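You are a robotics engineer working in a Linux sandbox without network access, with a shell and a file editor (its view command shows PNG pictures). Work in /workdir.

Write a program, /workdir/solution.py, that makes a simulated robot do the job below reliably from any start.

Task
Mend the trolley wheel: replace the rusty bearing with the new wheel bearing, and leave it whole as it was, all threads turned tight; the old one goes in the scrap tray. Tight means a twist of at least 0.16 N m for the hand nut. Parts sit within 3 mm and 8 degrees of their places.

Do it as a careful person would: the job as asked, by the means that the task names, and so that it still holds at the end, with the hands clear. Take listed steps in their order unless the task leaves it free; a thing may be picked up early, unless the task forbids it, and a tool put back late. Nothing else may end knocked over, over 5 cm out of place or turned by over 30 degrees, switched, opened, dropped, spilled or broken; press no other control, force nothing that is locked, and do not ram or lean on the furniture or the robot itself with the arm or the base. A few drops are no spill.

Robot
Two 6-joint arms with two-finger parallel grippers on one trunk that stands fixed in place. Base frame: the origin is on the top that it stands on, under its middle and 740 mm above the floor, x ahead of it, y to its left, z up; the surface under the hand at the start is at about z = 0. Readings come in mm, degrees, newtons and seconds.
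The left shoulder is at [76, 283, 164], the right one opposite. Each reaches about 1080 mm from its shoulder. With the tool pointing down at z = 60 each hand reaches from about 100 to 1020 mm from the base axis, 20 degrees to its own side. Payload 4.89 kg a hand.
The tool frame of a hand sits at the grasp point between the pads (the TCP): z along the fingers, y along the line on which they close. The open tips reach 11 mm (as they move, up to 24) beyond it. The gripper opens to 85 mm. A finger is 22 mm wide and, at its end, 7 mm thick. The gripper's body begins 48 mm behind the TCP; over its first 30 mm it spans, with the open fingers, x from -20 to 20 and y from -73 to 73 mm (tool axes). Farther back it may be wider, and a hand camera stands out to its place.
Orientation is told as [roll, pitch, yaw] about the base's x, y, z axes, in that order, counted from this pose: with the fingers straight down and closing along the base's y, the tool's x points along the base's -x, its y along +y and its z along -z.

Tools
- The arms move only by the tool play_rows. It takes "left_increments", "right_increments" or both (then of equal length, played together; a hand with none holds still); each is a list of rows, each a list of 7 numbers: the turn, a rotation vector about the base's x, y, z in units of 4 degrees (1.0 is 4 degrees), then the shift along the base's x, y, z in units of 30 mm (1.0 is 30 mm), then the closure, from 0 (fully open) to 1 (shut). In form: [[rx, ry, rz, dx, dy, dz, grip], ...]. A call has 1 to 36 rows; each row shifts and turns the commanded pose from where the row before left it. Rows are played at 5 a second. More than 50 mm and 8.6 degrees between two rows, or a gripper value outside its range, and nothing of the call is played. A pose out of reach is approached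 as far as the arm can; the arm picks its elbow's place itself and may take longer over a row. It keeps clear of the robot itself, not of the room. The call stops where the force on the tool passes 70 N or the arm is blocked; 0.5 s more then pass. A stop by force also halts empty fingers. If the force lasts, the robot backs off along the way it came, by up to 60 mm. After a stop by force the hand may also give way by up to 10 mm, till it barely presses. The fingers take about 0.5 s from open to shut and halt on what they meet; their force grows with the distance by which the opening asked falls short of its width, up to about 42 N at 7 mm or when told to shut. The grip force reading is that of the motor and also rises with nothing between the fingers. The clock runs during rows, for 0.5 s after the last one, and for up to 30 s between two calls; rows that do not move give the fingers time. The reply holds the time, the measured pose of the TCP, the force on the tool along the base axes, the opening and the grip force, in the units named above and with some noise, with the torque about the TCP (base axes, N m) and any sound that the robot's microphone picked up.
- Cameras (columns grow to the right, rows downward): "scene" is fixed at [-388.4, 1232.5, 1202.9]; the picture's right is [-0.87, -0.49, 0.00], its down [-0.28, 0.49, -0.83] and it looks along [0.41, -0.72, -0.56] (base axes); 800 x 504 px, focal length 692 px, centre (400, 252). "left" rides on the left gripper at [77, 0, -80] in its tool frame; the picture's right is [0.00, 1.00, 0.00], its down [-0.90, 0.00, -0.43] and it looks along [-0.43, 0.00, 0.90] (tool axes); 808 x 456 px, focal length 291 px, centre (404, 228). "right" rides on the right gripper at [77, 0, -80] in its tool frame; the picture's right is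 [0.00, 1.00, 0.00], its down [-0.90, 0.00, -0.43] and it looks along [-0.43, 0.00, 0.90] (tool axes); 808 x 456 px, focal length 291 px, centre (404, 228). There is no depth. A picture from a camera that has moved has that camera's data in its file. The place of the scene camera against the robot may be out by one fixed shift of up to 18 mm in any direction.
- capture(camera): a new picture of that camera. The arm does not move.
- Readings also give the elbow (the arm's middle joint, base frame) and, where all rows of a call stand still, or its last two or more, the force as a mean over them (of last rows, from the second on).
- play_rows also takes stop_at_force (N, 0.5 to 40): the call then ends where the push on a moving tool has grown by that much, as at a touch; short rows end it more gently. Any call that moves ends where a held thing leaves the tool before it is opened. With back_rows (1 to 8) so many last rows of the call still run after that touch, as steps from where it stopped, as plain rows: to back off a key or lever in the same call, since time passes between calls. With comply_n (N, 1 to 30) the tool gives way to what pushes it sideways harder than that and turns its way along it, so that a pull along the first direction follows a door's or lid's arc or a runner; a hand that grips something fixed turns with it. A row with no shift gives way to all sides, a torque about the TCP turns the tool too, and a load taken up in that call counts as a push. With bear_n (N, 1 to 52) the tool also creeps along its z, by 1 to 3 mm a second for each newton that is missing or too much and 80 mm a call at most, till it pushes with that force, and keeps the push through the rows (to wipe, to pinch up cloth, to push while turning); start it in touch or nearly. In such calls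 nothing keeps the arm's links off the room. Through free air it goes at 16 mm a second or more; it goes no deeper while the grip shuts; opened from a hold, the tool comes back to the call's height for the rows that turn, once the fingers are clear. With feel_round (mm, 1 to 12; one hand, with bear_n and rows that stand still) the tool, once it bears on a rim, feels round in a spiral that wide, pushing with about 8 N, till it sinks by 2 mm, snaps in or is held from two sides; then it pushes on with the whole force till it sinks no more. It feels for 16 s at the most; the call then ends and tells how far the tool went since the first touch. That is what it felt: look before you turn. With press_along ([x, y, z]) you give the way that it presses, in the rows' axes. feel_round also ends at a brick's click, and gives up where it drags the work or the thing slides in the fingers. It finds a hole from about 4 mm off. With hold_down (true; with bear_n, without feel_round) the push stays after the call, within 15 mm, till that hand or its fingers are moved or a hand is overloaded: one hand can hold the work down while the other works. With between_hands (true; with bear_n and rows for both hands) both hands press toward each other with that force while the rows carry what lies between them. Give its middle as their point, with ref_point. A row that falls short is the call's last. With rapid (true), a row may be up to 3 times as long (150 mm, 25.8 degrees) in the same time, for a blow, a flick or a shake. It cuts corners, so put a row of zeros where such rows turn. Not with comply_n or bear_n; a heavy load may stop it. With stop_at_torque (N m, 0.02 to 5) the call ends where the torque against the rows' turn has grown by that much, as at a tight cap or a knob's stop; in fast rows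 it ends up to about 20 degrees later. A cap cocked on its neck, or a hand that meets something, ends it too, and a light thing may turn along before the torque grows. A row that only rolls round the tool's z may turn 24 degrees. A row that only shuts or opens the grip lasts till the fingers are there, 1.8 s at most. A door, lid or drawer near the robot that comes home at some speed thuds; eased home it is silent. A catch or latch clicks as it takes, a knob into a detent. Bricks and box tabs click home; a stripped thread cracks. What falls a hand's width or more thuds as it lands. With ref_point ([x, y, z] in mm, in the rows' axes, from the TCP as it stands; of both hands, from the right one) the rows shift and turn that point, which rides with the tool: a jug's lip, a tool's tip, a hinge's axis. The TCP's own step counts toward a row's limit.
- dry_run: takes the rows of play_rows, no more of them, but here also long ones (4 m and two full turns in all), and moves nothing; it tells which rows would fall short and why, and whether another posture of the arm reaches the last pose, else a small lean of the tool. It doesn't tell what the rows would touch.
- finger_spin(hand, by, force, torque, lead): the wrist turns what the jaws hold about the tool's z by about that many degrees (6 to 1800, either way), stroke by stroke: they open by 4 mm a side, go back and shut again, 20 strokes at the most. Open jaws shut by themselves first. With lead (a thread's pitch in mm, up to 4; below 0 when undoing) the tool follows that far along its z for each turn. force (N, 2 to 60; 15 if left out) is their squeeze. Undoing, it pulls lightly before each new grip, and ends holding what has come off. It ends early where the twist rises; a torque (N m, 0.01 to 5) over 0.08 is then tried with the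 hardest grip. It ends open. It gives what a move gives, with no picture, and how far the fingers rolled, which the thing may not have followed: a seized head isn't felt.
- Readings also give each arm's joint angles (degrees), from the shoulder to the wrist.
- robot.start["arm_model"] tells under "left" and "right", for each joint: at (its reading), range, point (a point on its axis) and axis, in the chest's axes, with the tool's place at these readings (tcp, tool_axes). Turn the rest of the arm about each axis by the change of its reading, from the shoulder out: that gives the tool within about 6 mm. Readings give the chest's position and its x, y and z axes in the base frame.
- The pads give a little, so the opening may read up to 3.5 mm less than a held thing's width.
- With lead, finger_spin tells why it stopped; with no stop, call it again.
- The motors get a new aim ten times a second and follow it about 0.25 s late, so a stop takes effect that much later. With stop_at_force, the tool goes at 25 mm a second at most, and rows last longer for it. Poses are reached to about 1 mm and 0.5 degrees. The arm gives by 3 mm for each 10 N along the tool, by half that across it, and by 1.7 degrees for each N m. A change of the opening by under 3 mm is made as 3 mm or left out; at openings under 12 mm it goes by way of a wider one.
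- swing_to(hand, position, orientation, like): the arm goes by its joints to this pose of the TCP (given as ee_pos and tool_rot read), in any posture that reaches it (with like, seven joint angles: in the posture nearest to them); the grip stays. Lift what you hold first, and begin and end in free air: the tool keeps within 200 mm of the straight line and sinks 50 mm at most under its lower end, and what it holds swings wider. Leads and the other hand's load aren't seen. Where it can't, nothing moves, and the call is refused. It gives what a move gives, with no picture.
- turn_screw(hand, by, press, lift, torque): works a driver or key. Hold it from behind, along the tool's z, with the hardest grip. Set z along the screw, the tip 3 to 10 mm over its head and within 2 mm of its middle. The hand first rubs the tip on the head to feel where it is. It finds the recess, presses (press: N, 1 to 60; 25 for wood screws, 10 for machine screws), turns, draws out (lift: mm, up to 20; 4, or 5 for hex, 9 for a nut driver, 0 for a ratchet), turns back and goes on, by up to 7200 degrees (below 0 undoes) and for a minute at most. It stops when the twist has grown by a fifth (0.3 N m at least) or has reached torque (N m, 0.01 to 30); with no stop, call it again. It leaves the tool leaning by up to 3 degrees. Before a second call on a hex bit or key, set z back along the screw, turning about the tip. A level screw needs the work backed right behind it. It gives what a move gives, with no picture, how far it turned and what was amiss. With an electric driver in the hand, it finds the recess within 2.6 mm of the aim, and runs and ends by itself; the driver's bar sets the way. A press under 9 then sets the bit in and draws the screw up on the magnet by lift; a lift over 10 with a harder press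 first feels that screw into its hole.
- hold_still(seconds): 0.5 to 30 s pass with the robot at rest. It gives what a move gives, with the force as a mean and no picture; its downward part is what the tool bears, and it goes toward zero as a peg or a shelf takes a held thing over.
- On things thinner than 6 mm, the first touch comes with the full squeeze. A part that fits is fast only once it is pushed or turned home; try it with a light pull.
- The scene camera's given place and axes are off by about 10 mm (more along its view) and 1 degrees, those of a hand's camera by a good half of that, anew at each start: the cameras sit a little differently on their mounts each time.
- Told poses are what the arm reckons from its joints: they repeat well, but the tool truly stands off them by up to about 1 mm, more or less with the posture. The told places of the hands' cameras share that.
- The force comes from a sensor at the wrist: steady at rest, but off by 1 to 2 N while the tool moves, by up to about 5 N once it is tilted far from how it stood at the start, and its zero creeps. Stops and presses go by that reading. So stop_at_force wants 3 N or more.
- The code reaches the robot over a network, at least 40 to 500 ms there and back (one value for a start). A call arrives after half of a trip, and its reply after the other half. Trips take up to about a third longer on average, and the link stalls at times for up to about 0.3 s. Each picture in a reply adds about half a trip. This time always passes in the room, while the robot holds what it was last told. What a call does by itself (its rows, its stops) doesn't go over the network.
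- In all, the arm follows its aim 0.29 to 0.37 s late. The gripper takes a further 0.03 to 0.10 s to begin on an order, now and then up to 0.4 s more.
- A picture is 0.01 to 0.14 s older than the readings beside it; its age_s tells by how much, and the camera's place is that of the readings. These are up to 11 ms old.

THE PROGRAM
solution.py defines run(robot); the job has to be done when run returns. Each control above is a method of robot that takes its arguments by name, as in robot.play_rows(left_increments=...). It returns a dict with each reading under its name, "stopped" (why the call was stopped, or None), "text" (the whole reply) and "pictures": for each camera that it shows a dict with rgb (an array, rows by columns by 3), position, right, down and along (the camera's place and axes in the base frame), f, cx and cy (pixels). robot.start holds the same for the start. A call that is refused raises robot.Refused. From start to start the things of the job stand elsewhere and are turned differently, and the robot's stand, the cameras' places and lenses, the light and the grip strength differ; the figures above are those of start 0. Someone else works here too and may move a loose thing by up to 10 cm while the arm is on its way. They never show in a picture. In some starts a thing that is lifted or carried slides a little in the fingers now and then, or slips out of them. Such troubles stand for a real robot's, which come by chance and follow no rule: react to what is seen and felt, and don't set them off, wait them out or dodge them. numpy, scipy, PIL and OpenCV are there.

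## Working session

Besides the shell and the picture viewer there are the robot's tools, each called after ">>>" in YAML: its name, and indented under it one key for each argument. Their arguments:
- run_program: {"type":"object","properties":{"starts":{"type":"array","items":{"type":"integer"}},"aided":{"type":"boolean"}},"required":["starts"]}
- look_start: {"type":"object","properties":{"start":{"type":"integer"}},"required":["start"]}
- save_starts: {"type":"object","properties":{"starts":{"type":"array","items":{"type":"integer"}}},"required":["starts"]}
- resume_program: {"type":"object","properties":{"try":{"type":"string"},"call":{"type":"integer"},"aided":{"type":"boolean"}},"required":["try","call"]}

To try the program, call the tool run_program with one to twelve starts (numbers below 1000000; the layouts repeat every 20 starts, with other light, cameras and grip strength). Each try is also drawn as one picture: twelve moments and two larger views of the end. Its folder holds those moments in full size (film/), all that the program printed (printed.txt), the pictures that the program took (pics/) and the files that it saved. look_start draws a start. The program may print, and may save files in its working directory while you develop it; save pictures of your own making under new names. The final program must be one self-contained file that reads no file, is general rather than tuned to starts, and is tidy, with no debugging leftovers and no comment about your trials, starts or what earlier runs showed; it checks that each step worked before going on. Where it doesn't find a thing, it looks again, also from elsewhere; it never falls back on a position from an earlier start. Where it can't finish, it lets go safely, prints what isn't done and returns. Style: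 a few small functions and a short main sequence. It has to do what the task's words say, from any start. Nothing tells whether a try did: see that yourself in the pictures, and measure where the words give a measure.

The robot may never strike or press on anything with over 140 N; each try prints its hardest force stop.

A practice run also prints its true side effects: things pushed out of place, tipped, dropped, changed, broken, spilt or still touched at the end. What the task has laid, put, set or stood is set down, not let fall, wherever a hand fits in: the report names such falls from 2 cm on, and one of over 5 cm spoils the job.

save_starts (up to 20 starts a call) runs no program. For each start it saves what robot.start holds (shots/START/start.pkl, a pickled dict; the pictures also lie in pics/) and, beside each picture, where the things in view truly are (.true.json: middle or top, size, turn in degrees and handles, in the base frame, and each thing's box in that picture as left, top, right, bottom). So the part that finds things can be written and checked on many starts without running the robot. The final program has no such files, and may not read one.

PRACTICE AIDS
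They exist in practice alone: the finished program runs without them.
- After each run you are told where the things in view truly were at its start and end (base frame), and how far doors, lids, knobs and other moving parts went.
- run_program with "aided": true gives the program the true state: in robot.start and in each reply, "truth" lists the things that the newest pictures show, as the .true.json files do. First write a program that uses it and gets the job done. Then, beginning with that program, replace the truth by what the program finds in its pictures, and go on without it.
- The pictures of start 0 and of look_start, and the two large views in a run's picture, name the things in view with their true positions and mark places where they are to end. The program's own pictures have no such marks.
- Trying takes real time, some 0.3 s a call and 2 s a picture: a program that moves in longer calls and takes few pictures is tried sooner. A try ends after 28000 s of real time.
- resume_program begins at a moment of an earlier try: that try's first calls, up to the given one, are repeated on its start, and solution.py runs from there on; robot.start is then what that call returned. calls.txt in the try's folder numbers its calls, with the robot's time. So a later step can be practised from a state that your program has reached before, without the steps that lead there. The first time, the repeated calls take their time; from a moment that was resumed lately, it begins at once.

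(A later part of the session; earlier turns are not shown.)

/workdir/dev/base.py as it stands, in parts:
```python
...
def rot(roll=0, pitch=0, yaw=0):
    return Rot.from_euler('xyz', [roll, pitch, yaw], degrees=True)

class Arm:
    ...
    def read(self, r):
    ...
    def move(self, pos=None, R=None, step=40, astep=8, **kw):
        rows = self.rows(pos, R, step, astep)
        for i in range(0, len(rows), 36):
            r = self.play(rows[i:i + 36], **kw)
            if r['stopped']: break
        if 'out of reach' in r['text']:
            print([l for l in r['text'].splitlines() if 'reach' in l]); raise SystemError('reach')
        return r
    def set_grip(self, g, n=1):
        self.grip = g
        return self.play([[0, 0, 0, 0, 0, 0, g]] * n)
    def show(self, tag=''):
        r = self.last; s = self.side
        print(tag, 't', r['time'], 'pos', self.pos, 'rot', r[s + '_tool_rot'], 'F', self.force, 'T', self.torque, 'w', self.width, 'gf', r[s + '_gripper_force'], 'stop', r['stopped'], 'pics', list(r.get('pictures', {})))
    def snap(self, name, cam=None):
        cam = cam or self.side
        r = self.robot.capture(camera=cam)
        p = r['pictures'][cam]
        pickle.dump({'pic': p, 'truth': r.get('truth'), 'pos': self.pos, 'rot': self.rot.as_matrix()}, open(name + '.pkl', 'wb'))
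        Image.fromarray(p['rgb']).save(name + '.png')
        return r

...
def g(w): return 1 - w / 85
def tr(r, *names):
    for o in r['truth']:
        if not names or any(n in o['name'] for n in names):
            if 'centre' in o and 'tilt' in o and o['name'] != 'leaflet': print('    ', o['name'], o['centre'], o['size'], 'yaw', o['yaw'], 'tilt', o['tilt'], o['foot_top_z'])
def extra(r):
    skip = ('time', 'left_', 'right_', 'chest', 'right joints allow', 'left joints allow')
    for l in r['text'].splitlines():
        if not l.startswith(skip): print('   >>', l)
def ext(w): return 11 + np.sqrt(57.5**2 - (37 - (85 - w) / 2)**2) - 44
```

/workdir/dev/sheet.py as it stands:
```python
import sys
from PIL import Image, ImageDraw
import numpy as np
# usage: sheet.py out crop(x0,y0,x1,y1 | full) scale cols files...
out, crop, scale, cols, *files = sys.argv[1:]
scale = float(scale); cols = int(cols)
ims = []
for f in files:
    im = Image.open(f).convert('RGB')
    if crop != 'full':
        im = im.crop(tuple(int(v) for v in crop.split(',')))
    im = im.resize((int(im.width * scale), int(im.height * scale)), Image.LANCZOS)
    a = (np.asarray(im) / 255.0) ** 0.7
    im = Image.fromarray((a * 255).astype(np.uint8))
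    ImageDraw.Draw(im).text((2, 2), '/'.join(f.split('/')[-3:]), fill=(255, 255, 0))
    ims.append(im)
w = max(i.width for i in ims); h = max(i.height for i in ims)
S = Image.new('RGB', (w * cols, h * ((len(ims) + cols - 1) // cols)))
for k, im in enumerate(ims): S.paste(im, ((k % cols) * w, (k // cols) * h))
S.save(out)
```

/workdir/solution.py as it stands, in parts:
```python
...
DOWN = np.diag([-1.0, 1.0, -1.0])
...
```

>>> resume_program:
  try: "005_start0"
  call: 44
  aided: true

```text
start 0: the program ran to its end; ended at 309 s after 77 calls; force stops 0; side effects: none; picture: runs/006_start0/film.png
truly, at the start (base frame, mm): wheel bearing middle [109.0, 22.0, 10.0], turned 177.0 degrees; thread guard middle [254.0, 82.0, 113.0], turned -90.0 degrees; spoked wheel middle [254.0, 82.0, 72.0], turned -90.0 degrees; hand nut middle [254.0, 82.0, 135.0], turned -90.0 degrees; hub cap middle [254.0, 82.0, 156.0], turned -90.0 degrees; light switch rocker middle [636.0, 600.0, 453.0], turned to 7.0 degrees (shut -7.0, open 7.0); leaflet middle [497.0, 33.0, 133.0], turned -87.0 degrees
truly, at the end (base frame, mm): wheel bearing middle [109.0, 22.0, 10.0], turned 177.0 degrees; thread guard middle [254.0, 82.0, 32.0], turned -90.0 degrees; thread guard middle [341.0, -40.0, 6.0], turned -90.0 degrees; spacer tube middle [254.0, 82.0, 72.0], turned -90.0 degrees; spoked wheel middle [300.0, -349.0, 27.0], turned -90.0 degrees; axle collar middle [130.0, -90.0, 5.0], turned -90.0 degrees; hand nut middle [180.0, -40.0, 8.0], turned -48.0 degrees; hub cap middle [139.0, 121.0, 10.0], turned -90.0 degrees; rusty bearing middle [254.0, 82.0, 47.0], turned -90.0 degrees; scrap tray middle [282.0, -180.0, 15.0], turned 27.0 degrees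; leaflet middle [497.0, 33.0, 133.0], turned -87.0 degrees; light switch rocker middle [636.0, 600.0, 453.0], turned to 7.0 degrees (shut -7.0, open 7.0)
truly, parts that move: light switch rocker turns from -7 (shut) to 7 (open) degrees: 7 at the start, 7 to 7 on the way, 7 at the end
280.8 pos [253.3  81.7 243.8] rot [-0.1, 0.3, -0.1] F [-0.7 -0.6 -3.9] T [ 0.1  -0.12  0.  ] w 44.0 gf 42.6 stop None pics []
     wheel bearing [109.0, 22.0, 10.0] [38.0, 38.0, 19.0] yaw 177.0 tilt 0 [0.0, 19.0]
     wheel bearing [253.0, 82.0, 228.0] [38.0, 38.0, 19.0] yaw -90.0 tilt 180 [219.0, 238.0]
     thread guard [341.0, -40.0, 6.0] [56.0, 56.0, 11.0] yaw -90.0 tilt 0 [0.0, 11.0]
     spoked wheel [254.0, 82.0, 203.0] [125.0, 125.0, 54.0] yaw -90.0 tilt 0 [176.0, 230.0]
     axle collar [130.0, -90.0, 5.0] [26.0, 26.0, 9.0] yaw -90.0 tilt 0 [0.0, 9.0]
     hand nut [180.0, -40.0, 8.0] [40.0, 40.0, 15.0] yaw -48.0 tilt 0 [0.0, 15.0]
     hub cap [139.0, 121.0, 10.0] [28.0, 28.0, 20.0] yaw -90.0 tilt 0 [0.0, 20.0]
     scrap tray [282.0, -180.0, 15.0] [130.0, 100.0, 30.0] yaw 27.0 tilt 0 [0.0, 30.0]
down wheel t 291.1 pos [ 299.5 -349.6   67.8] rot [-0.1, 0.3, -0.1] F [ 0.4  0.4 -2.1] T [-0.04 -0.01  0.01] w 44.0 gf 41.2 stop stopped in row 1 (right hand): the force on the tool changed by as much as was asked; the commanded pose now lies on the row's line, as far along as the tool got pics []
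     wheel bearing [109.0, 22.0, 10.0] [38.0, 38.0, 19.0] yaw 177.0 tilt 0 [0.0, 19.0]
     wheel bearing [299.0, -350.0, 53.0] [38.0, 38.0, 19.0] yaw -90.0 tilt 180 [43.0, 62.0]
     spoked wheel [300.0, -349.0, 27.0] [125.0, 125.0, 54.0] yaw -90.0 tilt 0 [0.0, 54.0]
     wheel bearing [109.0, 22.0, 10.0] [38.0, 38.0, 19.0] yaw 177.0 tilt 0 [0.0, 19.0]
     thread guard [254.0, 82.0, 32.0] [56.0, 56.0, 11.0] yaw -90.0 tilt 180 [26.0, 37.0]
     thread guard [341.0, -40.0, 6.0] [56.0, 56.0, 11.0] yaw -90.0 tilt 0 [0.0, 11.0]
     spacer tube [254.0, 82.0, 72.0] [22.0, 22.0, 32.0] yaw -90.0 tilt 0 [56.0, 88.0]
     spoked wheel [300.0, -349.0, 27.0] [125.0, 125.0, 54.0] yaw -90.0 tilt 0 [0.0, 54.0]
     axle collar [130.0, -90.0, 5.0] [26.0, 26.0, 9.0] yaw -90.0 tilt 0 [0.0, 9.0]
     hand nut [180.0, -40.0, 8.0] [40.0, 40.0, 15.0] yaw -48.0 tilt 0 [0.0, 15.0]
     hub cap [139.0, 121.0, 10.0] [28.0, 28.0, 20.0] yaw -90.0 tilt 0 [0.0, 20.0]
     rusty bearing [254.0, 82.0, 47.0] [38.0, 38.0, 19.0] yaw -90.0 tilt 0 [37.0, 56.0]
     scrap tray [282.0, -180.0, 15.0] [130.0, 100.0, 30.0] yaw 27.0 tilt 0 [0.0, 30.0]
 t 305.7 pos [253.8 -20.4 189.6] rot [0.2, 0.0, 90.0] F [ 0.1  0.3 -0.1] T [-0.04  0.01 -0.01] w 85.1 gf 0.1 stop None pics []
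 t 307.8 pos [254.4  20.3 120.9] rot [-0.2, -34.9, 90.2] F [ 0.8  0.  -1.5] T [0.13 0.06 0.04] w 85.1 gf 0.0 stop None pics []
```

```bash
cd /workdir; cat $(ls -d runs/* | tail -1)/printed.txt | cut -c1-170 | grep -v -e 'scrap' -e 'hub cap' | head -120
```

```text
 t 187.8 pos [253.5  81.8 200.2] rot [-0.4, 0.2, -137.9] F [ 0.  -0.6 -1.6] T [ 0.09 -0.02 -0.01] w 38.7 gf 34.5 stop None pics []
     hand nut [253.0, 82.0, 183.0] [40.0, 40.0, 15.0] yaw 175.0 tilt 0 [175.0, 191.0]
 t 194.2 pos [253.8  82.6 230.1] rot [0.2, 0.0, 0.0] F [ 0.3  0.  -1. ] T [0.   0.02 0.01] w 38.7 gf 34.4 stop None pics []
[54.5, 6.2, 0.0, 100.9, 107.3, 89.9, 54.5]
down nut t 200.7 pos [180.  -39.7  24.8] rot [0.2, -0.1, 0.0] F [ 0.1 -0.1  0.9] T [0.   0.02 0.01] w 38.7 gf 34.1 stop stopped in row 1 (right hand): the force on the to
     hand nut [180.0, -40.0, 8.0] [40.0, 40.0, 15.0] yaw -48.0 tilt 0 [0.0, 15.0]
     wheel bearing [109.0, 22.0, 10.0] [38.0, 38.0, 19.0] yaw 177.0 tilt 0 [0.0, 19.0]
     thread guard [254.0, 82.0, 113.0] [56.0, 56.0, 11.0] yaw -90.0 tilt 0 [107.0, 118.0]
     spoked wheel [254.0, 82.0, 72.0] [125.0, 125.0, 54.0] yaw -90.0 tilt 0 [45.0, 99.0]
     axle collar [254.0, 82.0, 123.0] [26.0, 26.0, 9.0] yaw -90.0 tilt 0 [118.0, 127.0]
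     hand nut [180.0, -40.0, 8.0] [40.0, 40.0, 15.0] yaw -48.0 tilt 0 [0.0, 15.0]
at collar t 213.1 pos [254.4  82.3 143.9] rot [0.0, -0.1, -0.1] F [-0.1 -0.2  0. ] T [ 0.04 -0.03  0.01] w 40.0 gf 0.2 stop None pics []
closed t 214.5 pos [254.1  82.1 143.3] rot [0.0, -0.1, -0.1] F [0.  0.  0.2] T [-0.02 -0.04  0.01] w 26.0 gf 37.3 stop None pics []
lift t 217.2 pos [254.2  82.3 149.8] rot [0.0, 0.0, -0.1] F [ 0.  -0.1 -0.3] T [ 0.02 -0.01  0.  ] w 26.0 gf 37.1 stop None pics []
lift t 219.1 pos [254.   82.2 173.7] rot [0.0, 0.0, -0.1] F [ 0.1  0.2 -0.8] T [-0.02  0.   -0.01] w 26.0 gf 37.2 stop None pics []
lift t 221.0 pos [254.3  81.  200.1] rot [0.0, 0.0, -0.1] F [-0.1  0.4 -0.6] T [-0.05 -0.02 -0.01] w 26.0 gf 37.2 stop None pics []
     wheel bearing [109.0, 22.0, 10.0] [38.0, 38.0, 19.0] yaw 177.0 tilt 0 [0.0, 19.0]
     thread guard [254.0, 82.0, 112.0] [56.0, 56.0, 11.0] yaw -90.0 tilt 0 [107.0, 118.0]
     spoked wheel [254.0, 82.0, 72.0] [125.0, 125.0, 54.0] yaw -90.0 tilt 0 [45.0, 99.0]
     axle collar [254.0, 81.0, 179.0] [26.0, 26.0, 9.0] yaw -90.0 tilt 0 [175.0, 184.0]
     hand nut [180.0, -40.0, 8.0] [40.0, 40.0, 15.0] yaw -48.0 tilt 0 [0.0, 15.0]
down collar t 229.1 pos [129.8 -90.   25.2] rot [0.0, -0.1, -0.1] F [0.2 0.8 0.8] T [-0.08 -0.01  0.  ] w 26.0 gf 36.5 stop stopped in row 1 (right hand): the force on th
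     axle collar [130.0, -90.0, 5.0] [26.0, 26.0, 9.0] yaw -90.0 tilt 0 [0.0, 9.0]
     wheel bearing [109.0, 22.0, 10.0] [38.0, 38.0, 19.0] yaw 177.0 tilt 0 [0.0, 19.0]
     thread guard [254.0, 82.0, 112.0] [56.0, 56.0, 11.0] yaw -90.0 tilt 0 [107.0, 118.0]
     spoked wheel [254.0, 82.0, 72.0] [125.0, 125.0, 54.0] yaw -90.0 tilt 0 [45.0, 99.0]
     axle collar [130.0, -90.0, 5.0] [26.0, 26.0, 9.0] yaw -90.0 tilt 0 [0.0, 9.0]
     hand nut [180.0, -40.0, 8.0] [40.0, 40.0, 15.0] yaw -48.0 tilt 0 [0.0, 15.0]
at guard t 242.3 pos [254.1  82.4 128.5] rot [-0.3, 0.1, -0.1] F [ 0.2 -0.2  0.2] T [0.04 0.02 0.  ] w 70.0 gf 0.1 stop None pics []
closed t 243.7 pos [254.   82.4 129.2] rot [-0.3, 0.1, -0.1] F [ 0.1 -0.2  1.5] T [ 0.07 -0.02  0.01] w 56.1 gf 37.4 stop None pics []
lift t 246.2 pos [253.7  82.  133.9] rot [-0.3, 0.1, -0.1] F [-0.3  0.6 -0.6] T [-0.08 -0.05 -0.01] w 56.1 gf 37.5 stop None pics []
lift t 248.3 pos [254.6  81.4 157.6] rot [-0.3, 0.1, -0.1] F [-0.4  0.3 -0.4] T [-0.04 -0.07 -0.01] w 56.1 gf 37.2 stop None pics []
lift t 250.3 pos [254.2  82.2 196.6] rot [-0.3, 0.1, -0.1] F [-0.4  0.4 -0.3] T [-0.06 -0.07 -0.01] w 56.1 gf 37.6 stop None pics []
     wheel bearing [109.0, 22.0, 10.0] [38.0, 38.0, 19.0] yaw 177.0 tilt 0 [0.0, 19.0]
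     wheel bearing [254.0, 82.0, 98.0] [38.0, 38.0, 19.0] yaw -90.0 tilt 180 [88.0, 107.0]
     thread guard [254.0, 82.0, 180.0] [56.0, 56.0, 11.0] yaw -90.0 tilt 0 [174.0, 186.0]
     spoked wheel [254.0, 82.0, 72.0] [125.0, 125.0, 54.0] yaw -90.0 tilt 0 [45.0, 99.0]
     axle collar [130.0, -90.0, 5.0] [26.0, 26.0, 9.0] yaw -90.0 tilt 0 [0.0, 9.0]
     hand nut [180.0, -40.0, 8.0] [40.0, 40.0, 15.0] yaw -48.0 tilt 0 [0.0, 15.0]
down guard t 258.2 pos [340.7 -39.6  22.1] rot [-0.3, 0.1, -0.1] F [0.2 0.3 1. ] T [-0.03  0.01  0.02] w 56.1 gf 37.7 stop stopped in row 1 (right hand): the force on the
     thread guard [341.0, -40.0, 6.0] [56.0, 56.0, 11.0] yaw -90.0 tilt 0 [0.0, 11.0]
     wheel bearing [109.0, 22.0, 10.0] [38.0, 38.0, 19.0] yaw 177.0 tilt 0 [0.0, 19.0]
     wheel bearing [254.0, 82.0, 98.0] [38.0, 38.0, 19.0] yaw -90.0 tilt 180 [88.0, 107.0]
     thread guard [341.0, -40.0, 6.0] [56.0, 56.0, 11.0] yaw -90.0 tilt 0 [0.0, 11.0]
     spoked wheel [254.0, 82.0, 72.0] [125.0, 125.0, 54.0] yaw -90.0 tilt 0 [45.0, 99.0]
     axle collar [130.0, -90.0, 5.0] [26.0, 26.0, 9.0] yaw -90.0 tilt 0 [0.0, 9.0]
     hand nut [180.0, -40.0, 8.0] [40.0, 40.0, 15.0] yaw -48.0 tilt 0 [0.0, 15.0]
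at wheel t 270.9 pos [253.6  81.9 114. ] rot [-0.1, 0.2, -0.1] F [ 0.   0.5 -0.2] T [-0.06 -0.03  0.01] w 53.9 gf 0.0 stop None pics []
closed t 272.4 pos [253.6  81.7 113.6] rot [-0.1, 0.2, -0.1] F [-0.3 -0.4  0.4] T [-0.01 -0.04  0.01] w 44.0 gf 42.0 stop None pics []
lift t 275.0 pos [254.   82.3 118.3] rot [0.0, 0.2, -0.1] F [ 0.1  0.6 -3.8] T [-0.08  0.    0.  ] w 44.0 gf 42.5 stop None pics []
lift t 277.1 pos [254.7  82.2 145.1] rot [0.0, 0.3, -0.1] F [-0.6  0.4 -3.7] T [-0.06 -0.05 -0.01] w 44.0 gf 41.6 stop None pics []
lift t 280.8 pos [253.3  81.7 243.8] rot [-0.1, 0.3, -0.1] F [-0.7 -0.6 -3.9] T [ 0.1  -0.12  0.  ] w 44.0 gf 42.6 stop None pics []
     wheel bearing [109.0, 22.0, 10.0] [38.0, 38.0, 19.0] yaw 177.0 tilt 0 [0.0, 19.0]
     wheel bearing [253.0, 82.0, 228.0] [38.0, 38.0, 19.0] yaw -90.0 tilt 180 [219.0, 238.0]
     thread guard [341.0, -40.0, 6.0] [56.0, 56.0, 11.0] yaw -90.0 tilt 0 [0.0, 11.0]
     spoked wheel [254.0, 82.0, 203.0] [125.0, 125.0, 54.0] yaw -90.0 tilt 0 [176.0, 230.0]
     axle collar [130.0, -90.0, 5.0] [26.0, 26.0, 9.0] yaw -90.0 tilt 0 [0.0, 9.0]
     hand nut [180.0, -40.0, 8.0] [40.0, 40.0, 15.0] yaw -48.0 tilt 0 [0.0, 15.0]
down wheel t 291.1 pos [ 299.5 -349.6   67.8] rot [-0.1, 0.3, -0.1] F [ 0.4  0.4 -2.1] T [-0.04 -0.01  0.01] w 44.0 gf 41.2 stop stopped in row 1 (right hand): the force 
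     wheel bearing [109.0, 22.0, 10.0] [38.0, 38.0, 19.0] yaw 177.0 tilt 0 [0.0, 19.0]
     wheel bearing [299.0, -350.0, 53.0] [38.0, 38.0, 19.0] yaw -90.0 tilt 180 [43.0, 62.0]
     spoked wheel [300.0, -349.0, 27.0] [125.0, 125.0, 54.0] yaw -90.0 tilt 0 [0.0, 54.0]
     wheel bearing [109.0, 22.0, 10.0] [38.0, 38.0, 19.0] yaw 177.0 tilt 0 [0.0, 19.0]
     thread guard [254.0, 82.0, 32.0] [56.0, 56.0, 11.0] yaw -90.0 tilt 180 [26.0, 37.0]
     thread guard [341.0, -40.0, 6.0] [56.0, 56.0, 11.0] yaw -90.0 tilt 0 [0.0, 11.0]
     spacer tube [254.0, 82.0, 72.0] [22.0, 22.0, 32.0] yaw -90.0 tilt 0 [56.0, 88.0]
     spoked wheel [300.0, -349.0, 27.0] [125.0, 125.0, 54.0] yaw -90.0 tilt 0 [0.0, 54.0]
     axle collar [130.0, -90.0, 5.0] [26.0, 26.0, 9.0] yaw -90.0 tilt 0 [0.0, 9.0]
     hand nut [180.0, -40.0, 8.0] [40.0, 40.0, 15.0] yaw -48.0 tilt 0 [0.0, 15.0]
     rusty bearing [254.0, 82.0, 47.0] [38.0, 38.0, 19.0] yaw -90.0 tilt 0 [37.0, 56.0]
 t 305.7 pos [253.8 -20.4 189.6] rot [0.2, 0.0, 90.0] F [ 0.1  0.3 -0.1] T [-0.04  0.01 -0.01] w 85.1 gf 0.1 stop None pics []
 t 307.8 pos [254.4  20.3 120.9] rot [-0.2, -34.9, 90.2] F [ 0.8  0.  -1.5] T [0.13 0.06 0.04] w 85.1 gf 0.0 stop None pics []
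```

```bash
cd /workdir/runs/006_start0; python3 ../../dev/sheet.py /tmp/a.png 274,100,534,390 1.55 4 nut_lift.png nut_held.png before_collar.png held_collar.png before_guard.png held_guard.png before_wheel.png held_wheel.png parked_nut.png parked_collar.png bare.png side.png
```

```text
(no output)
```

View /tmp/a.png

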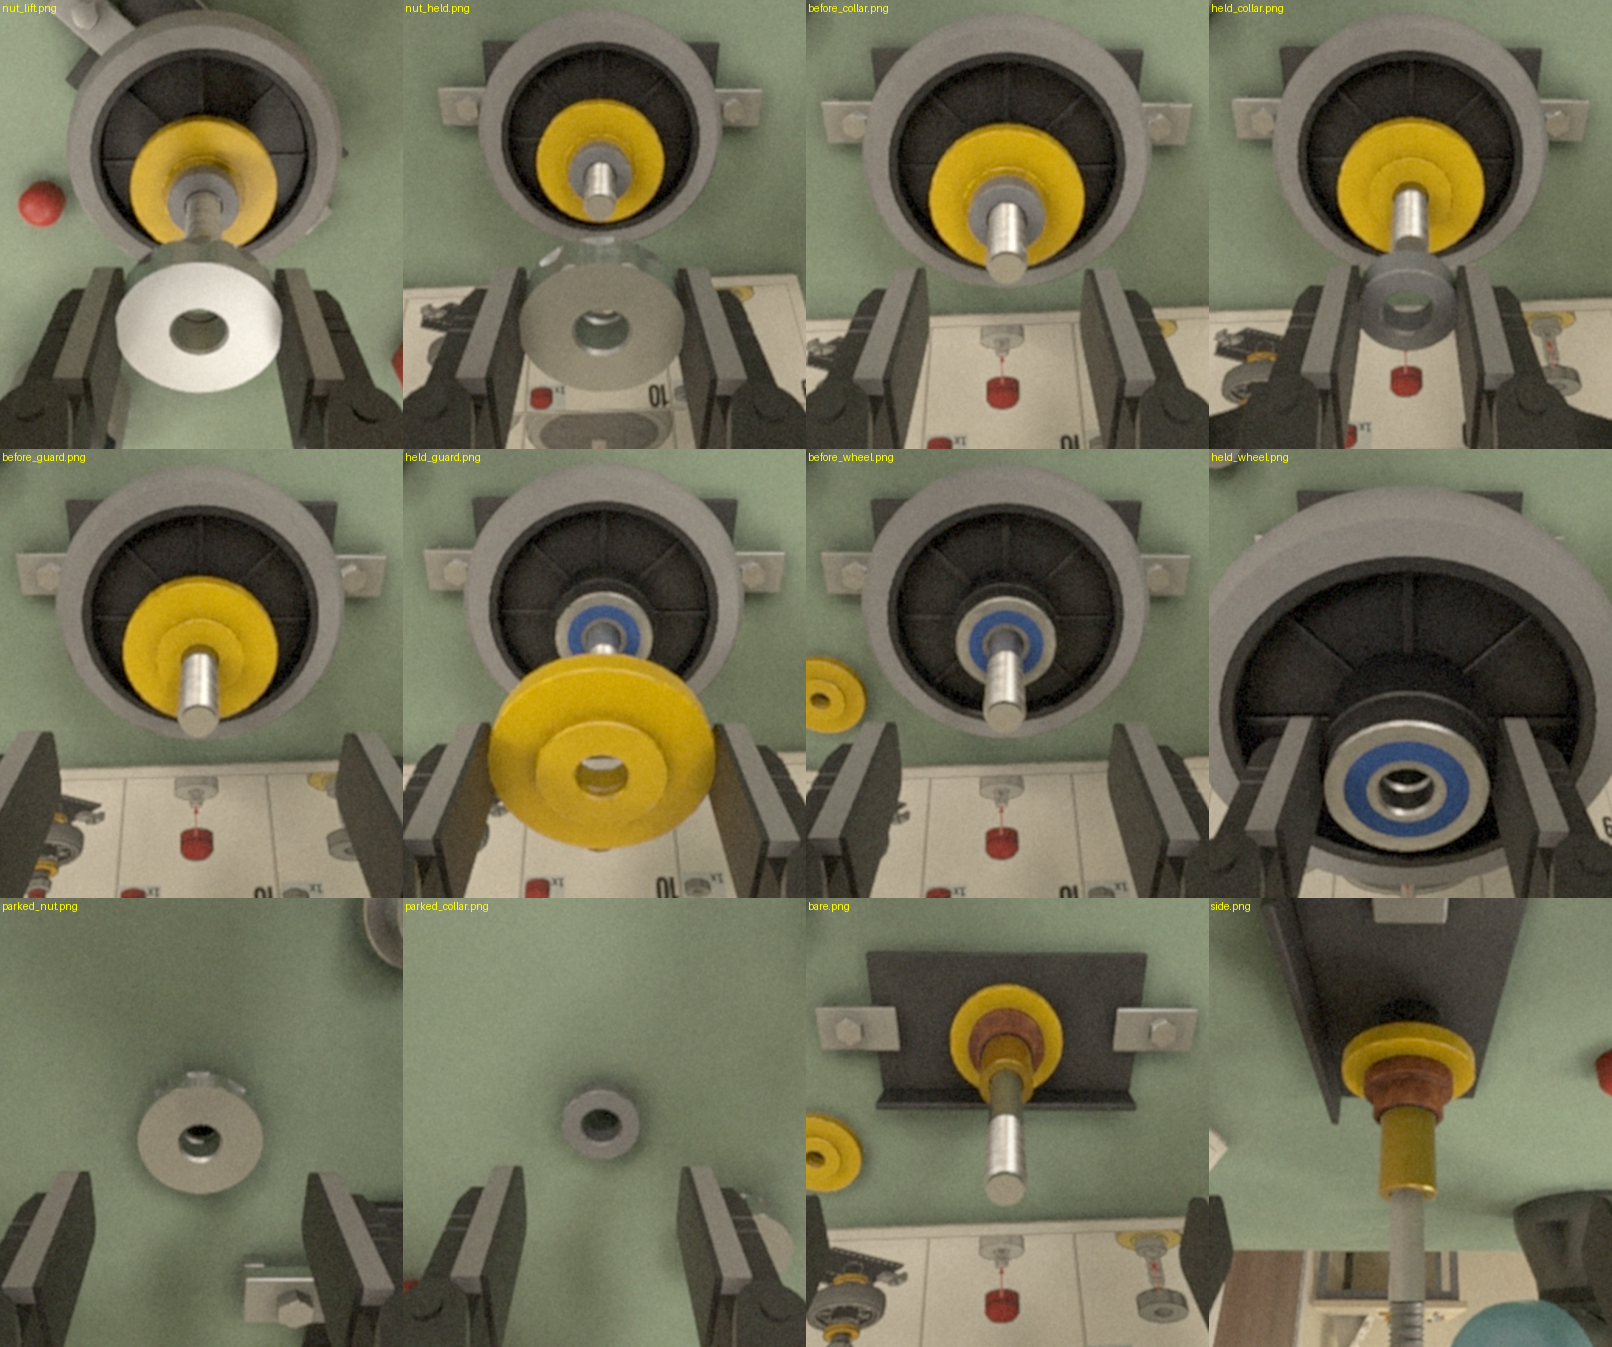

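```bash
cd /workdir; python3 - <<'EOF'
s=open('dev/base.py').read()
s=s.replace("""print(tag, 't', r['time'], 'pos', self.pos, 'rot', r[s + '_tool_rot'], 'F', self.force, 'T', self.torque, 'w', self.width, 'gf', r[s + '_gripper_force'], 'stop', r['stopped'], 'pics', list(r.get('pictures', {})))""",
"""print(tag, 't', r['time'], self.pos, r[s + '_tool_rot'], 'F', self.force, 'Tz', self.torque[2], 'w', self.width, 'STOP' if r['stopped'] else '', r.get('sound', ''))""")
s=s.replace("print('    ', o['name'], o['centre'], o['size'], 'yaw', o['yaw'], 'tilt', o['tilt'], o['foot_top_z'])","print('    ', o['name'], o['centre'], o['yaw'], o['tilt'])")
open('dev/base.py','w').write(s)
EOF
cat dev/base.py > solution.py; cat >> solution.py <<'EOF'

def run(robot):
    A = Arm(robot, 'right')
    AX = np.array([254., 82.])
    def tcp(xy, z, R, w, x0):
        return np.array([*xy, z]) - R.apply([x0, 0, ext(w)])
    def up(z): A.move([*A.pos[:2], z])
    R = rot(0, -33, 90)
    def carry(p, R):
        up(230); A.move([*p[:2], 230], R)
    def pick(xy, z, R, w, x0, name, axle):
        A.grip = g(w + 14)
        p = tcp(xy, z, R, w, x0)
        carry(p, R); A.move(p + [0, 0, 25]); A.move(p, stop_at_force=4); A.show('at ' + name)
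        A.snap('open_' + name)
        A.set_grip(g(w - 10)); A.show('closed'); A.snap('grip_' + name)
        if axle:
            A.move(p + [0, 0, 6], step=2); A.show('lift')
            A.move(p + [0, 0, 70], step=8); A.show('lift')
            A.move([*p[:2], 215], step=8); A.show('lift')
        else: up(215)
        tr(A.snap('held_' + name), name)
    def place(xy, z, R, w, x0, name):
        p = tcp(xy, z, R, w, x0)
        carry(p, R); A.move(p + [0, 0, 8]); A.move(p - [0, 0, 6], stop_at_force=3); A.show('down ' + name); print(p)
        A.set_grip(g(w + 14)); A.move(A.pos + [0, 0, 40]); tr(A.snap('parked_' + name), name)
    A.move([254, -20, 190], rot(0, 0, 90))
    pick(AX, 72, R, 22, 4, 'spacer', True)
    place((200, -250), 16, R, 22, 4, 'spacer')
    pick(AX, 48, R, 30, 7, 'rusty', True)
    place((282, -180), 15, rot(0, -33, 27+90), 30, 7, 'rusty')
    pick((109, 22), 11, rot(0, -33, 140), 30, 7, 'wheel bearing', False)
    def fit(z, foot, R, w, x0, name, off=(0, 0)):
        p = tcp(AX + off, z, R, w, x0)
        carry(p, R); A.move(p + [0, 0, 164 - foot]); A.show('over ' + name); A.snap('over_' + name)
        A.move(p + [0, 0, 140 - foot], stop_at_force=6); A.show('in'); 
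        r = A.move(p - [0, 0, 4], stop_at_force=8); A.show('down'); extra(r); print(p)
        A.set_grip(g(w + 14)); A.move(A.pos + [0, 0, 30]);  tr(A.snap('fitted_' + name), name)
    fit(48, 37, R, 30, 7, 'wheel bearing')
    pick((200, -250), 16, R, 22, 4, 'spacer', False)
    fit(72, 56, R, 22, 4, 'spacer', (1.5, 0))
EOF
tail -1 runs/006_start0/calls.txt
```

```text
121 308.2 s capture
```

>>> resume_program:
  try: "006_start0"
  call: 120
  aided: true

```text
start 0: the program crashed; ended at 336 s after 14 calls; force stops 2, the hardest at 73 N; side effects: none; picture: runs/007_start0/film.png
truly, at the start (base frame, mm): wheel bearing middle [109.0, 22.0, 10.0], turned 177.0 degrees; thread guard middle [254.0, 82.0, 113.0], turned -90.0 degrees; spoked wheel middle [254.0, 82.0, 72.0], turned -90.0 degrees; hand nut middle [254.0, 82.0, 135.0], turned -90.0 degrees; hub cap middle [254.0, 82.0, 156.0], turned -90.0 degrees; light switch rocker middle [636.0, 600.0, 453.0], turned to 7.0 degrees (shut -7.0, open 7.0); leaflet middle [497.0, 33.0, 133.0], turned -87.0 degrees
truly, at the end (base frame, mm): wheel bearing middle [109.0, 22.0, 10.0], turned 177.0 degrees; thread guard middle [254.0, 82.0, 32.0], turned -90.0 degrees; thread guard middle [341.0, -40.0, 6.0], turned -90.0 degrees; spacer tube middle [254.0, 81.0, 72.0], turned -91.0 degrees; spoked wheel middle [300.0, -349.0, 27.0], turned -90.0 degrees; axle collar middle [130.0, -90.0, 5.0], turned -90.0 degrees; hand nut middle [180.0, -40.0, 8.0], turned -48.0 degrees; hub cap middle [139.0, 121.0, 10.0], turned -90.0 degrees; rusty bearing middle [254.0, 82.0, 47.0], turned -90.0 degrees; scrap tray top [282.0, -180.0, 4.0], turned 27.0 degrees; scrap tray middle [282.0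, -180.0, 15.0], turned 27.0 degrees; light switch rocker middle [636.0, 600.0, 453.0], turned to 7.0 degrees (shut -7.0, open 7.0); leaflet middle [497.0, 33.0, 133.0], turned -87.0 degrees
truly, parts that move: light switch rocker turns from -7 (shut) to 7 (open) degrees: 7 at the start, 7 to 7 on the way, 7 at the end
at spacer t 316.7 [254.4  92.7 107.5] [-0.3, -33.0, 89.9] F [ 1.2 -0.5 -3.1] Tz 0.06 w 35.6 STOP 
closed t 319.0 [254.4  92.7 107.9] [-0.3, -33.0, 89.9] F [ 0.6  0.5 -1.2] Tz 0.02 w 11.7  
lift t 324.8 [254.6  95.2  98.9] [-1.1, -36.1, 90.5] F [-0.1  3.4 -0.1] Tz 0.04 w 12.1 STOP 
lift t 327.0 [254.4  92.4 110.5] [-0.8, -35.5, 90.4] F [ 1.   0.2 -4.2] Tz 0.03 w 11.2 STOP 
lift t 330.9 [254.3  92.1 214.6] [-1.1, -35.3, 90.6] F [ 0.9  0.6 -2.3] Tz 0.03 w 12.3  
     spacer tube [254.0, 81.0, 72.0] -91.0 0
["right hand out of reach, approached as far as the arm can: row 9 (row 9: the arm would meet the robot's body; short by 9.0 mm and 0.0 degrees)"]
Traceback (most recent call last):
  File "solution.py", line 97, in run
    place((200, -250), 16, R, 22, 4, 'spacer')
    ~~~~~^^^^^^^^^^^^^^^^^^^^^^^^^^^^^^^^^^^^^
  File "solution.py", line 93, in place
    carry(p, R); A.move(p + [0, 0, 8]); A.move(p - [0, 0, 6], stop_at_force=3); A.show('down ' + name); print(p)
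    ~~~~~^^^^^^
  File "solution.py", line 78, in carry
    up(230); A.move([*p[:2], 230], R)
             ~~~~~~^^^^^^^^^^^^^^^^^^
  File "solution.py", line 39, in move
    print([l for l in r['text'].splitlines() if 'reach' in l]); raise SystemError('reach')
                                                                ^^^^^^^^^^^^^^^^^^^^^^^^^^
SystemError: reach
```

```bash
cd /workdir; cat $(ls -d runs/* | tail -1)/printed.txt | cut -c1-170 | head -30
```

```text
at spacer t 316.7 [254.4  92.7 107.5] [-0.3, -33.0, 89.9] F [ 1.2 -0.5 -3.1] Tz 0.06 w 35.6 STOP 
closed t 319.0 [254.4  92.7 107.9] [-0.3, -33.0, 89.9] F [ 0.6  0.5 -1.2] Tz 0.02 w 11.7  
lift t 324.8 [254.6  95.2  98.9] [-1.1, -36.1, 90.5] F [-0.1  3.4 -0.1] Tz 0.04 w 12.1 STOP 
lift t 327.0 [254.4  92.4 110.5] [-0.8, -35.5, 90.4] F [ 1.   0.2 -4.2] Tz 0.03 w 11.2 STOP 
lift t 330.9 [254.3  92.1 214.6] [-1.1, -35.3, 90.6] F [ 0.9  0.6 -2.3] Tz 0.03 w 12.3  
     spacer tube [254.0, 81.0, 72.0] -91.0 0
["right hand out of reach, approached as far as the arm can: row 9 (row 9: the arm would meet the robot's body; short by 9.0 mm and 0.0 degrees)"]
Traceback (most recent call last):
  File "solution.py", line 97, in run
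    place((200, -250), 16, R, 22, 4, 'spacer')
    ~~~~~^^^^^^^^^^^^^^^^^^^^^^^^^^^^^^^^^^^^^
  File "solution.py", line 93, in place
    carry(p, R); A.move(p + [0, 0, 8]); A.move(p - [0, 0, 6], stop_at_force=3); A.show('down ' + name); print(p)
    ~~~~~^^^^^^
  File "solution.py", line 78, in carry
    up(230); A.move([*p[:2], 230], R)
             ~~~~~~^^^^^^^^^^^^^^^^^^
  File "solution.py", line 39, in move
    print([l for l in r['text'].splitlines() if 'reach' in l]); raise SystemError('reach')
                                                                ^^^^^^^^^^^^^^^^^^^^^^^^^^
SystemError: reach
```

```bash
cd /workdir/runs/007_start0; python3 ../../dev/sheet.py /tmp/a.png full 1 2 open_spacer.png grip_spacer.png film/04*.png film/06*.png; ls film; tail -14 calls.txt
```

```text
00_184s.png
01_194s.png
02_206s.png
03_219s.png
04_232s.png
05_246s.png
06_260s.png
07_275s.png
08_291s.png
09_308s.png
10_325s.png
11_336s.png
121 309.9 s play_rows
122 311.4 s play_rows
123 313.4 s play_rows
124 315.3 s play_rows
125 316.7 s play_rows
126 317.1 s capture
127 319.0 s play_rows
128 319.4 s capture
129 324.8 s play_rows
130 327.0 s play_rows
131 330.9 s play_rows
132 331.2 s capture
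133 332.9 s play_rows
134 335.9 s play_rows
```

View /tmp/a.png

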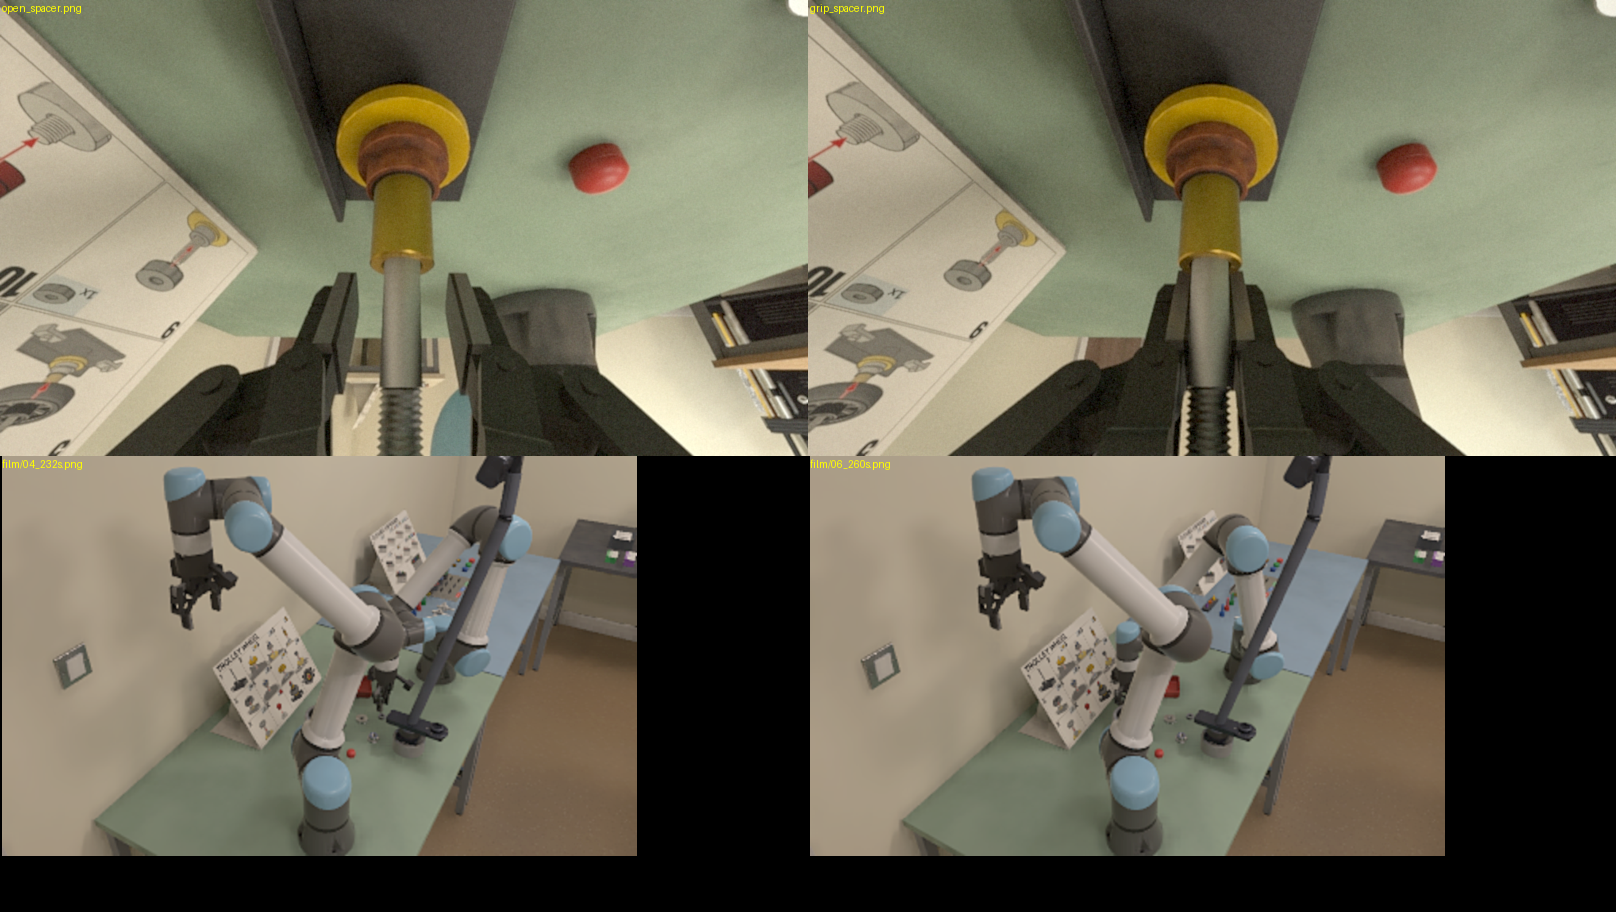

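```bash
cd /workdir; python3 - <<'EOF'
s=open('solution.py').read()
s=s.replace("R.apply([x0, 0, ext(w)])","R.apply(DOWN @ [x0, 0, ext(w)])")
s=s.replace("A.move(p + [0, 0, 6], step=2); A.show('lift')","A.move(p + [0, 0, 6], stop_at_force=10); A.show('lift'); assert not A.last['stopped']")
s=s.replace("A.set_grip(g(w - 10)); A.show('closed');","assert not A.last['stopped']; A.set_grip(g(w - 10)); A.show('closed');")
s=s.replace("place((200, -250), 16, R,","place((430, -260), 16, rot(0, -33, -30),").replace("pick((200, -250), 16, R,","pick((430, -260), 16, rot(0, -33, -30),")
s=s.replace("place((430, -260), 16, rot(0, -33, -30),","place((260, -70), 16, rot(0, -33, 45),").replace("pick((430, -260), 16, rot(0, -33, -30),","pick((260, -70), 16, rot(0, -33, 45),")
s=s.replace("rot(0, -33, 27+90)","rot(0, -33, 27+90)")
open('solution.py','w').write(s)
EOF
```

```text
(no output)
```

>>> resume_program:
  try: "006_start0"
  call: 120
  aided: true

```text
start 0: the program crashed; ended at 335 s after 16 calls; force stops 0; side effects: axle spacer is still touched; picture: runs/008_start0/film.png
truly, at the start (base frame, mm): wheel bearing middle [109.0, 22.0, 10.0], turned 177.0 degrees; thread guard middle [254.0, 82.0, 113.0], turned -90.0 degrees; spoked wheel middle [254.0, 82.0, 72.0], turned -90.0 degrees; hand nut middle [254.0, 82.0, 135.0], turned -90.0 degrees; hub cap middle [254.0, 82.0, 156.0], turned -90.0 degrees; light switch rocker middle [636.0, 600.0, 453.0], turned to 7.0 degrees (shut -7.0, open 7.0); leaflet middle [497.0, 33.0, 133.0], turned -87.0 degrees
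truly, at the end (base frame, mm): wheel bearing middle [109.0, 22.0, 10.0], turned 177.0 degrees; thread guard middle [254.0, 82.0, 32.0], turned -90.0 degrees; thread guard middle [341.0, -40.0, 6.0], turned -90.0 degrees; spacer tube middle [259.0, -70.0, 21.0], turned -135.0 degrees; spoked wheel middle [300.0, -349.0, 27.0], turned -90.0 degrees; axle collar middle [130.0, -90.0, 5.0], turned -90.0 degrees; hand nut middle [180.0, -40.0, 8.0], turned -48.0 degrees; hub cap middle [139.0, 121.0, 10.0], turned -90.0 degrees; rusty bearing middle [254.0, 82.0, 47.0], turned -90.0 degrees; scrap tray top [282.0, -180.0, 4.0], turned 27.0 degrees; scrap tray middle [282.0, -180.0, 15.0], turned 27.0 degrees; leaflet middle [497.0, 33.0, 133.0], turned -87.0 degrees; light switch rocker middle [636.0, 600.0, 453.0], turned to 7.0 degrees (shut -7.0, open 7.0)
truly, parts that move: light switch rocker turns from -7 (shut) to 7 (open) degrees: 7 at the start, 7 to 7 on the way, 7 at the end
at spacer t 317.2 [254.   73.2  94.4] [-0.1, -32.9, 89.9] F [ 0.9  0.6 -1.4] Tz 0.05 w 35.6  
closed t 319.4 [254.   73.2  94.5] [-0.1, -32.9, 89.9] F [-0.1  1.1 -0.5] Tz 0.01 w 22.0  
lift t 321.5 [254.5  72.5 100.2] [-0.1, -32.9, 89.9] F [ 0.6  1.8 -3. ] Tz 0.02 w 22.0  
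lift t 324.4 [253.4  72.3 164.5] [-0.2, -32.9, 89.9] F [ 3.2  2.3 -3.6] Tz -0.02 w 22.0  
lift t 326.9 [253.5  72.1 214.5] [0.0, -32.9, 89.9] F [ 0.8  1.1 -2.4] Tz 0.02 w 22.0  
     spacer tube [253.0, 81.0, 192.0] -90.0 0
["right hand out of reach, approached as far as the arm can: row 1 (row 1: the arm would meet the robot's body; short by 12.0 mm and 0.0 degrees)"]
Traceback (most recent call last):
  File "solution.py", line 97, in run
    place((260, -70), 16, rot(0, -33, 45), 22, 4, 'spacer')
    ~~~~~^^^^^^^^^^^^^^^^^^^^^^^^^^^^^^^^^^^^^^^^^^^^^^^^^^
  File "solution.py", line 93, in place
    carry(p, R); A.move(p + [0, 0, 8]); A.move(p - [0, 0, 6], stop_at_force=3); A.show('down ' + name); print(p)
                                        ~~~~~~^^^^^^^^^^^^^^^^^^^^^^^^^^^^^^^^
  File "solution.py", line 39, in move
    print([l for l in r['text'].splitlines() if 'reach' in l]); raise SystemError('reach')
                                                                ^^^^^^^^^^^^^^^^^^^^^^^^^^
SystemError: reach
```

```bash
cd /workdir; cat $(ls -d runs/* | tail -1)/printed.txt | cut -c1-170 | head -24
```

```text
at spacer t 317.2 [254.   73.2  94.4] [-0.1, -32.9, 89.9] F [ 0.9  0.6 -1.4] Tz 0.05 w 35.6  
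closed t 319.4 [254.   73.2  94.5] [-0.1, -32.9, 89.9] F [-0.1  1.1 -0.5] Tz 0.01 w 22.0  
lift t 321.5 [254.5  72.5 100.2] [-0.1, -32.9, 89.9] F [ 0.6  1.8 -3. ] Tz 0.02 w 22.0  
lift t 324.4 [253.4  72.3 164.5] [-0.2, -32.9, 89.9] F [ 3.2  2.3 -3.6] Tz -0.02 w 22.0  
lift t 326.9 [253.5  72.1 214.5] [0.0, -32.9, 89.9] F [ 0.8  1.1 -2.4] Tz 0.02 w 22.0  
     spacer tube [253.0, 81.0, 192.0] -90.0 0
["right hand out of reach, approached as far as the arm can: row 1 (row 1: the arm would meet the robot's body; short by 12.0 mm and 0.0 degrees)"]
Traceback (most recent call last):
  File "solution.py", line 97, in run
    place((260, -70), 16, rot(0, -33, 45), 22, 4, 'spacer')
    ~~~~~^^^^^^^^^^^^^^^^^^^^^^^^^^^^^^^^^^^^^^^^^^^^^^^^^^
  File "solution.py", line 93, in place
    carry(p, R); A.move(p + [0, 0, 8]); A.move(p - [0, 0, 6], stop_at_force=3); A.show('down ' + name); print(p)
                                        ~~~~~~^^^^^^^^^^^^^^^^^^^^^^^^^^^^^^^^
  File "solution.py", line 39, in move
    print([l for l in r['text'].splitlines() if 'reach' in l]); raise SystemError('reach')
                                                                ^^^^^^^^^^^^^^^^^^^^^^^^^^
SystemError: reach
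```

```bash
cd /workdir; cp solution.py dev/exp_tilt.py; cat dev/base.py > solution.py; cat >> solution.py <<'EOF'

def run(robot):
    A = Arm(robot, 'right'); L = Arm(robot, 'left')
    L.move([330, 480, 620])
    A.move([300, -100, 300], rot(0, 0, 30))
    res = {}
    for tilt, yaw in [(0, 0), (0, 90), (-33, -45), (-33, 0), (-33, 45), (-33, 90), (-33, 135), (-33, 180), (-33, -90)]:
        R = rot(0, tilt, yaw)
        print('tilt', tilt, 'yaw', yaw)
        for x in (520, 440, 360, 280, 200, 120, 40):
            line = ''
            for y in (200, 120, 40, -40, -120, -200, -280, -360, -440):
                p = np.array([x, y, 8.]) - R.apply(DOWN @ [7 if tilt else 0, 0, 23])
                w = np.degrees((R * A.rot.inv()).as_rotvec())
                rows = [[*(w / 4), *((np.array([*p[:2], 230]) - A.pos) / 30), 0], [0, 0, 0, 0, 0, (p[2] - 230) / 30, 0]]
                r = robot.dry_run(right_increments=[[float(v) for v in q] for q in rows])
                t = r['text']
                res[(tilt, yaw, x, y)] = t
                line += ' .' if 'every row' in t else ' b' if 'body' in t else ' o' if 'other arm' in t else ' j' if 'joint' in t else ' X'
            print('%4d' % x, line)
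    print(r.keys())
    pickle.dump(res, open('reach.pkl', 'wb'))
EOF
```

```text
(no output)
```

>>> run_program:
  starts: [0]

```text
start 0: the program ran to its end; ended at 223 s after 569 calls; force stops 0; side effects: none; picture: runs/009_start0/film.png
truly, at the start (base frame, mm): wheel bearing middle [109.0, 22.0, 10.0], turned 177.0 degrees; thread guard middle [254.0, 82.0, 113.0], turned -90.0 degrees; spoked wheel middle [254.0, 82.0, 72.0], turned -90.0 degrees; hand nut middle [254.0, 82.0, 135.0], turned -90.0 degrees; hub cap middle [254.0, 82.0, 156.0], turned -90.0 degrees; light switch rocker middle [636.0, 600.0, 453.0], turned to 7.0 degrees (shut -7.0, open 7.0); leaflet middle [497.0, 33.0, 133.0], turned -87.0 degrees
truly, at the end (base frame, mm): wheel bearing middle [109.0, 22.0, 10.0], turned 177.0 degrees; thread guard middle [254.0, 82.0, 113.0], turned -90.0 degrees; spoked wheel middle [254.0, 82.0, 72.0], turned -90.0 degrees; axle collar middle [254.0, 82.0, 123.0], turned -90.0 degrees; hand nut middle [254.0, 82.0, 135.0], turned -90.0 degrees; hub cap middle [254.0, 82.0, 156.0], turned -90.0 degrees; scrap tray top [282.0, -180.0, 4.0], turned 27.0 degrees; scrap tray middle [282.0, -180.0, 15.0], turned 27.0 degrees; leaflet middle [497.0, 33.0, 133.0], turned -87.0 degrees; light switch rocker middle [636.0, 600.0, 453.0], turned to 7.0 degrees (shut -7.0, open 7.0)
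truly, parts that move: light switch rocker turns from -7 (shut) to 7 (open) degrees: 7 at the start, 7 to 7 on the way, 7 at the end
tilt 0 yaw 0
 520  . . . . . . . . .
 440  . . . . . . . . .
 360  . . . . . . . . .
 280  . . . . . . . b b
 200  o . . . . . b b b
 120  o o . . . b b b b
  40  o o b b . b b b X
tilt 0 yaw 90
 520  . . . . . . . . .
 440  . . . . . . . . .
 360  . . . . . . . . .
 280  . . . . . . . b b
 200  o . . . . . b b b
 120  o o . . . b b b b
  40  o o b b . b b b b
tilt -33 yaw -45
 520  . . . . . . . . .
 440  . . . . . . . . .
 360  o . . . . . . b b
 280  o o . . . . b b b
 200  o o o . . . b b X
 120  o o b b b . b b X
  40  o o b b b . . b b
tilt -33 yaw 0
 520  . . . . . . . . .
 440  . . . . . . . b b
 360  . . . . . . b b b
 280  o . . . . b b b b
 200  o . . . . b b X X
 120  o b b b . b b X X
  40  b b b b . . b b X
tilt -33 yaw 45
 520  . . . . . . . . .
 440  . . . . . . . . .
 360  . . . . . b b b b
 280  . . . . b b b b b
 200  o . . . b X X X b
 120  o b . . b X X X X
  40  b b b b b b X X X
tilt -33 yaw 90
 520  . . . . . . . . .
 440  . . . . . . . . .
 360  . . . . . . . . .
 280  . . . . . b b b b
 200  . . . . b b b b b
 120  . . . b b X b X b
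  40  b b b b b X X X X
tilt -33 yaw 135
 520  . . . . . . . . .
 440  . . . . . . . . .
 360  . . . . . . . . .
 280  . . . . . . . . j
 200  . . . . . . b j j
 120  o . . . . b b b b
  40  o . b . b b b b b
tilt -33 yaw 180
 520  j . . . . . j j j
 440  . . . . . . j j j
 360  . . . . . . j j j
 280  . . . . . . j j j
 200  o . . . . . j j j
 120  o . . . . . j b j
  40  o . b b . b b b b
tilt -33 yaw -90
 520  j . . . . . . . .
 440  . . . . . . . . .
 360  . . . . . . . . .
 280  o . . . . . . . b
 200  o o . . . . . b b
 120  o o o . . . . b b
  40  o o o b b . . b b
dict_keys(['stopped', 'text', 'right hand would fall short', 'pictures'])
```

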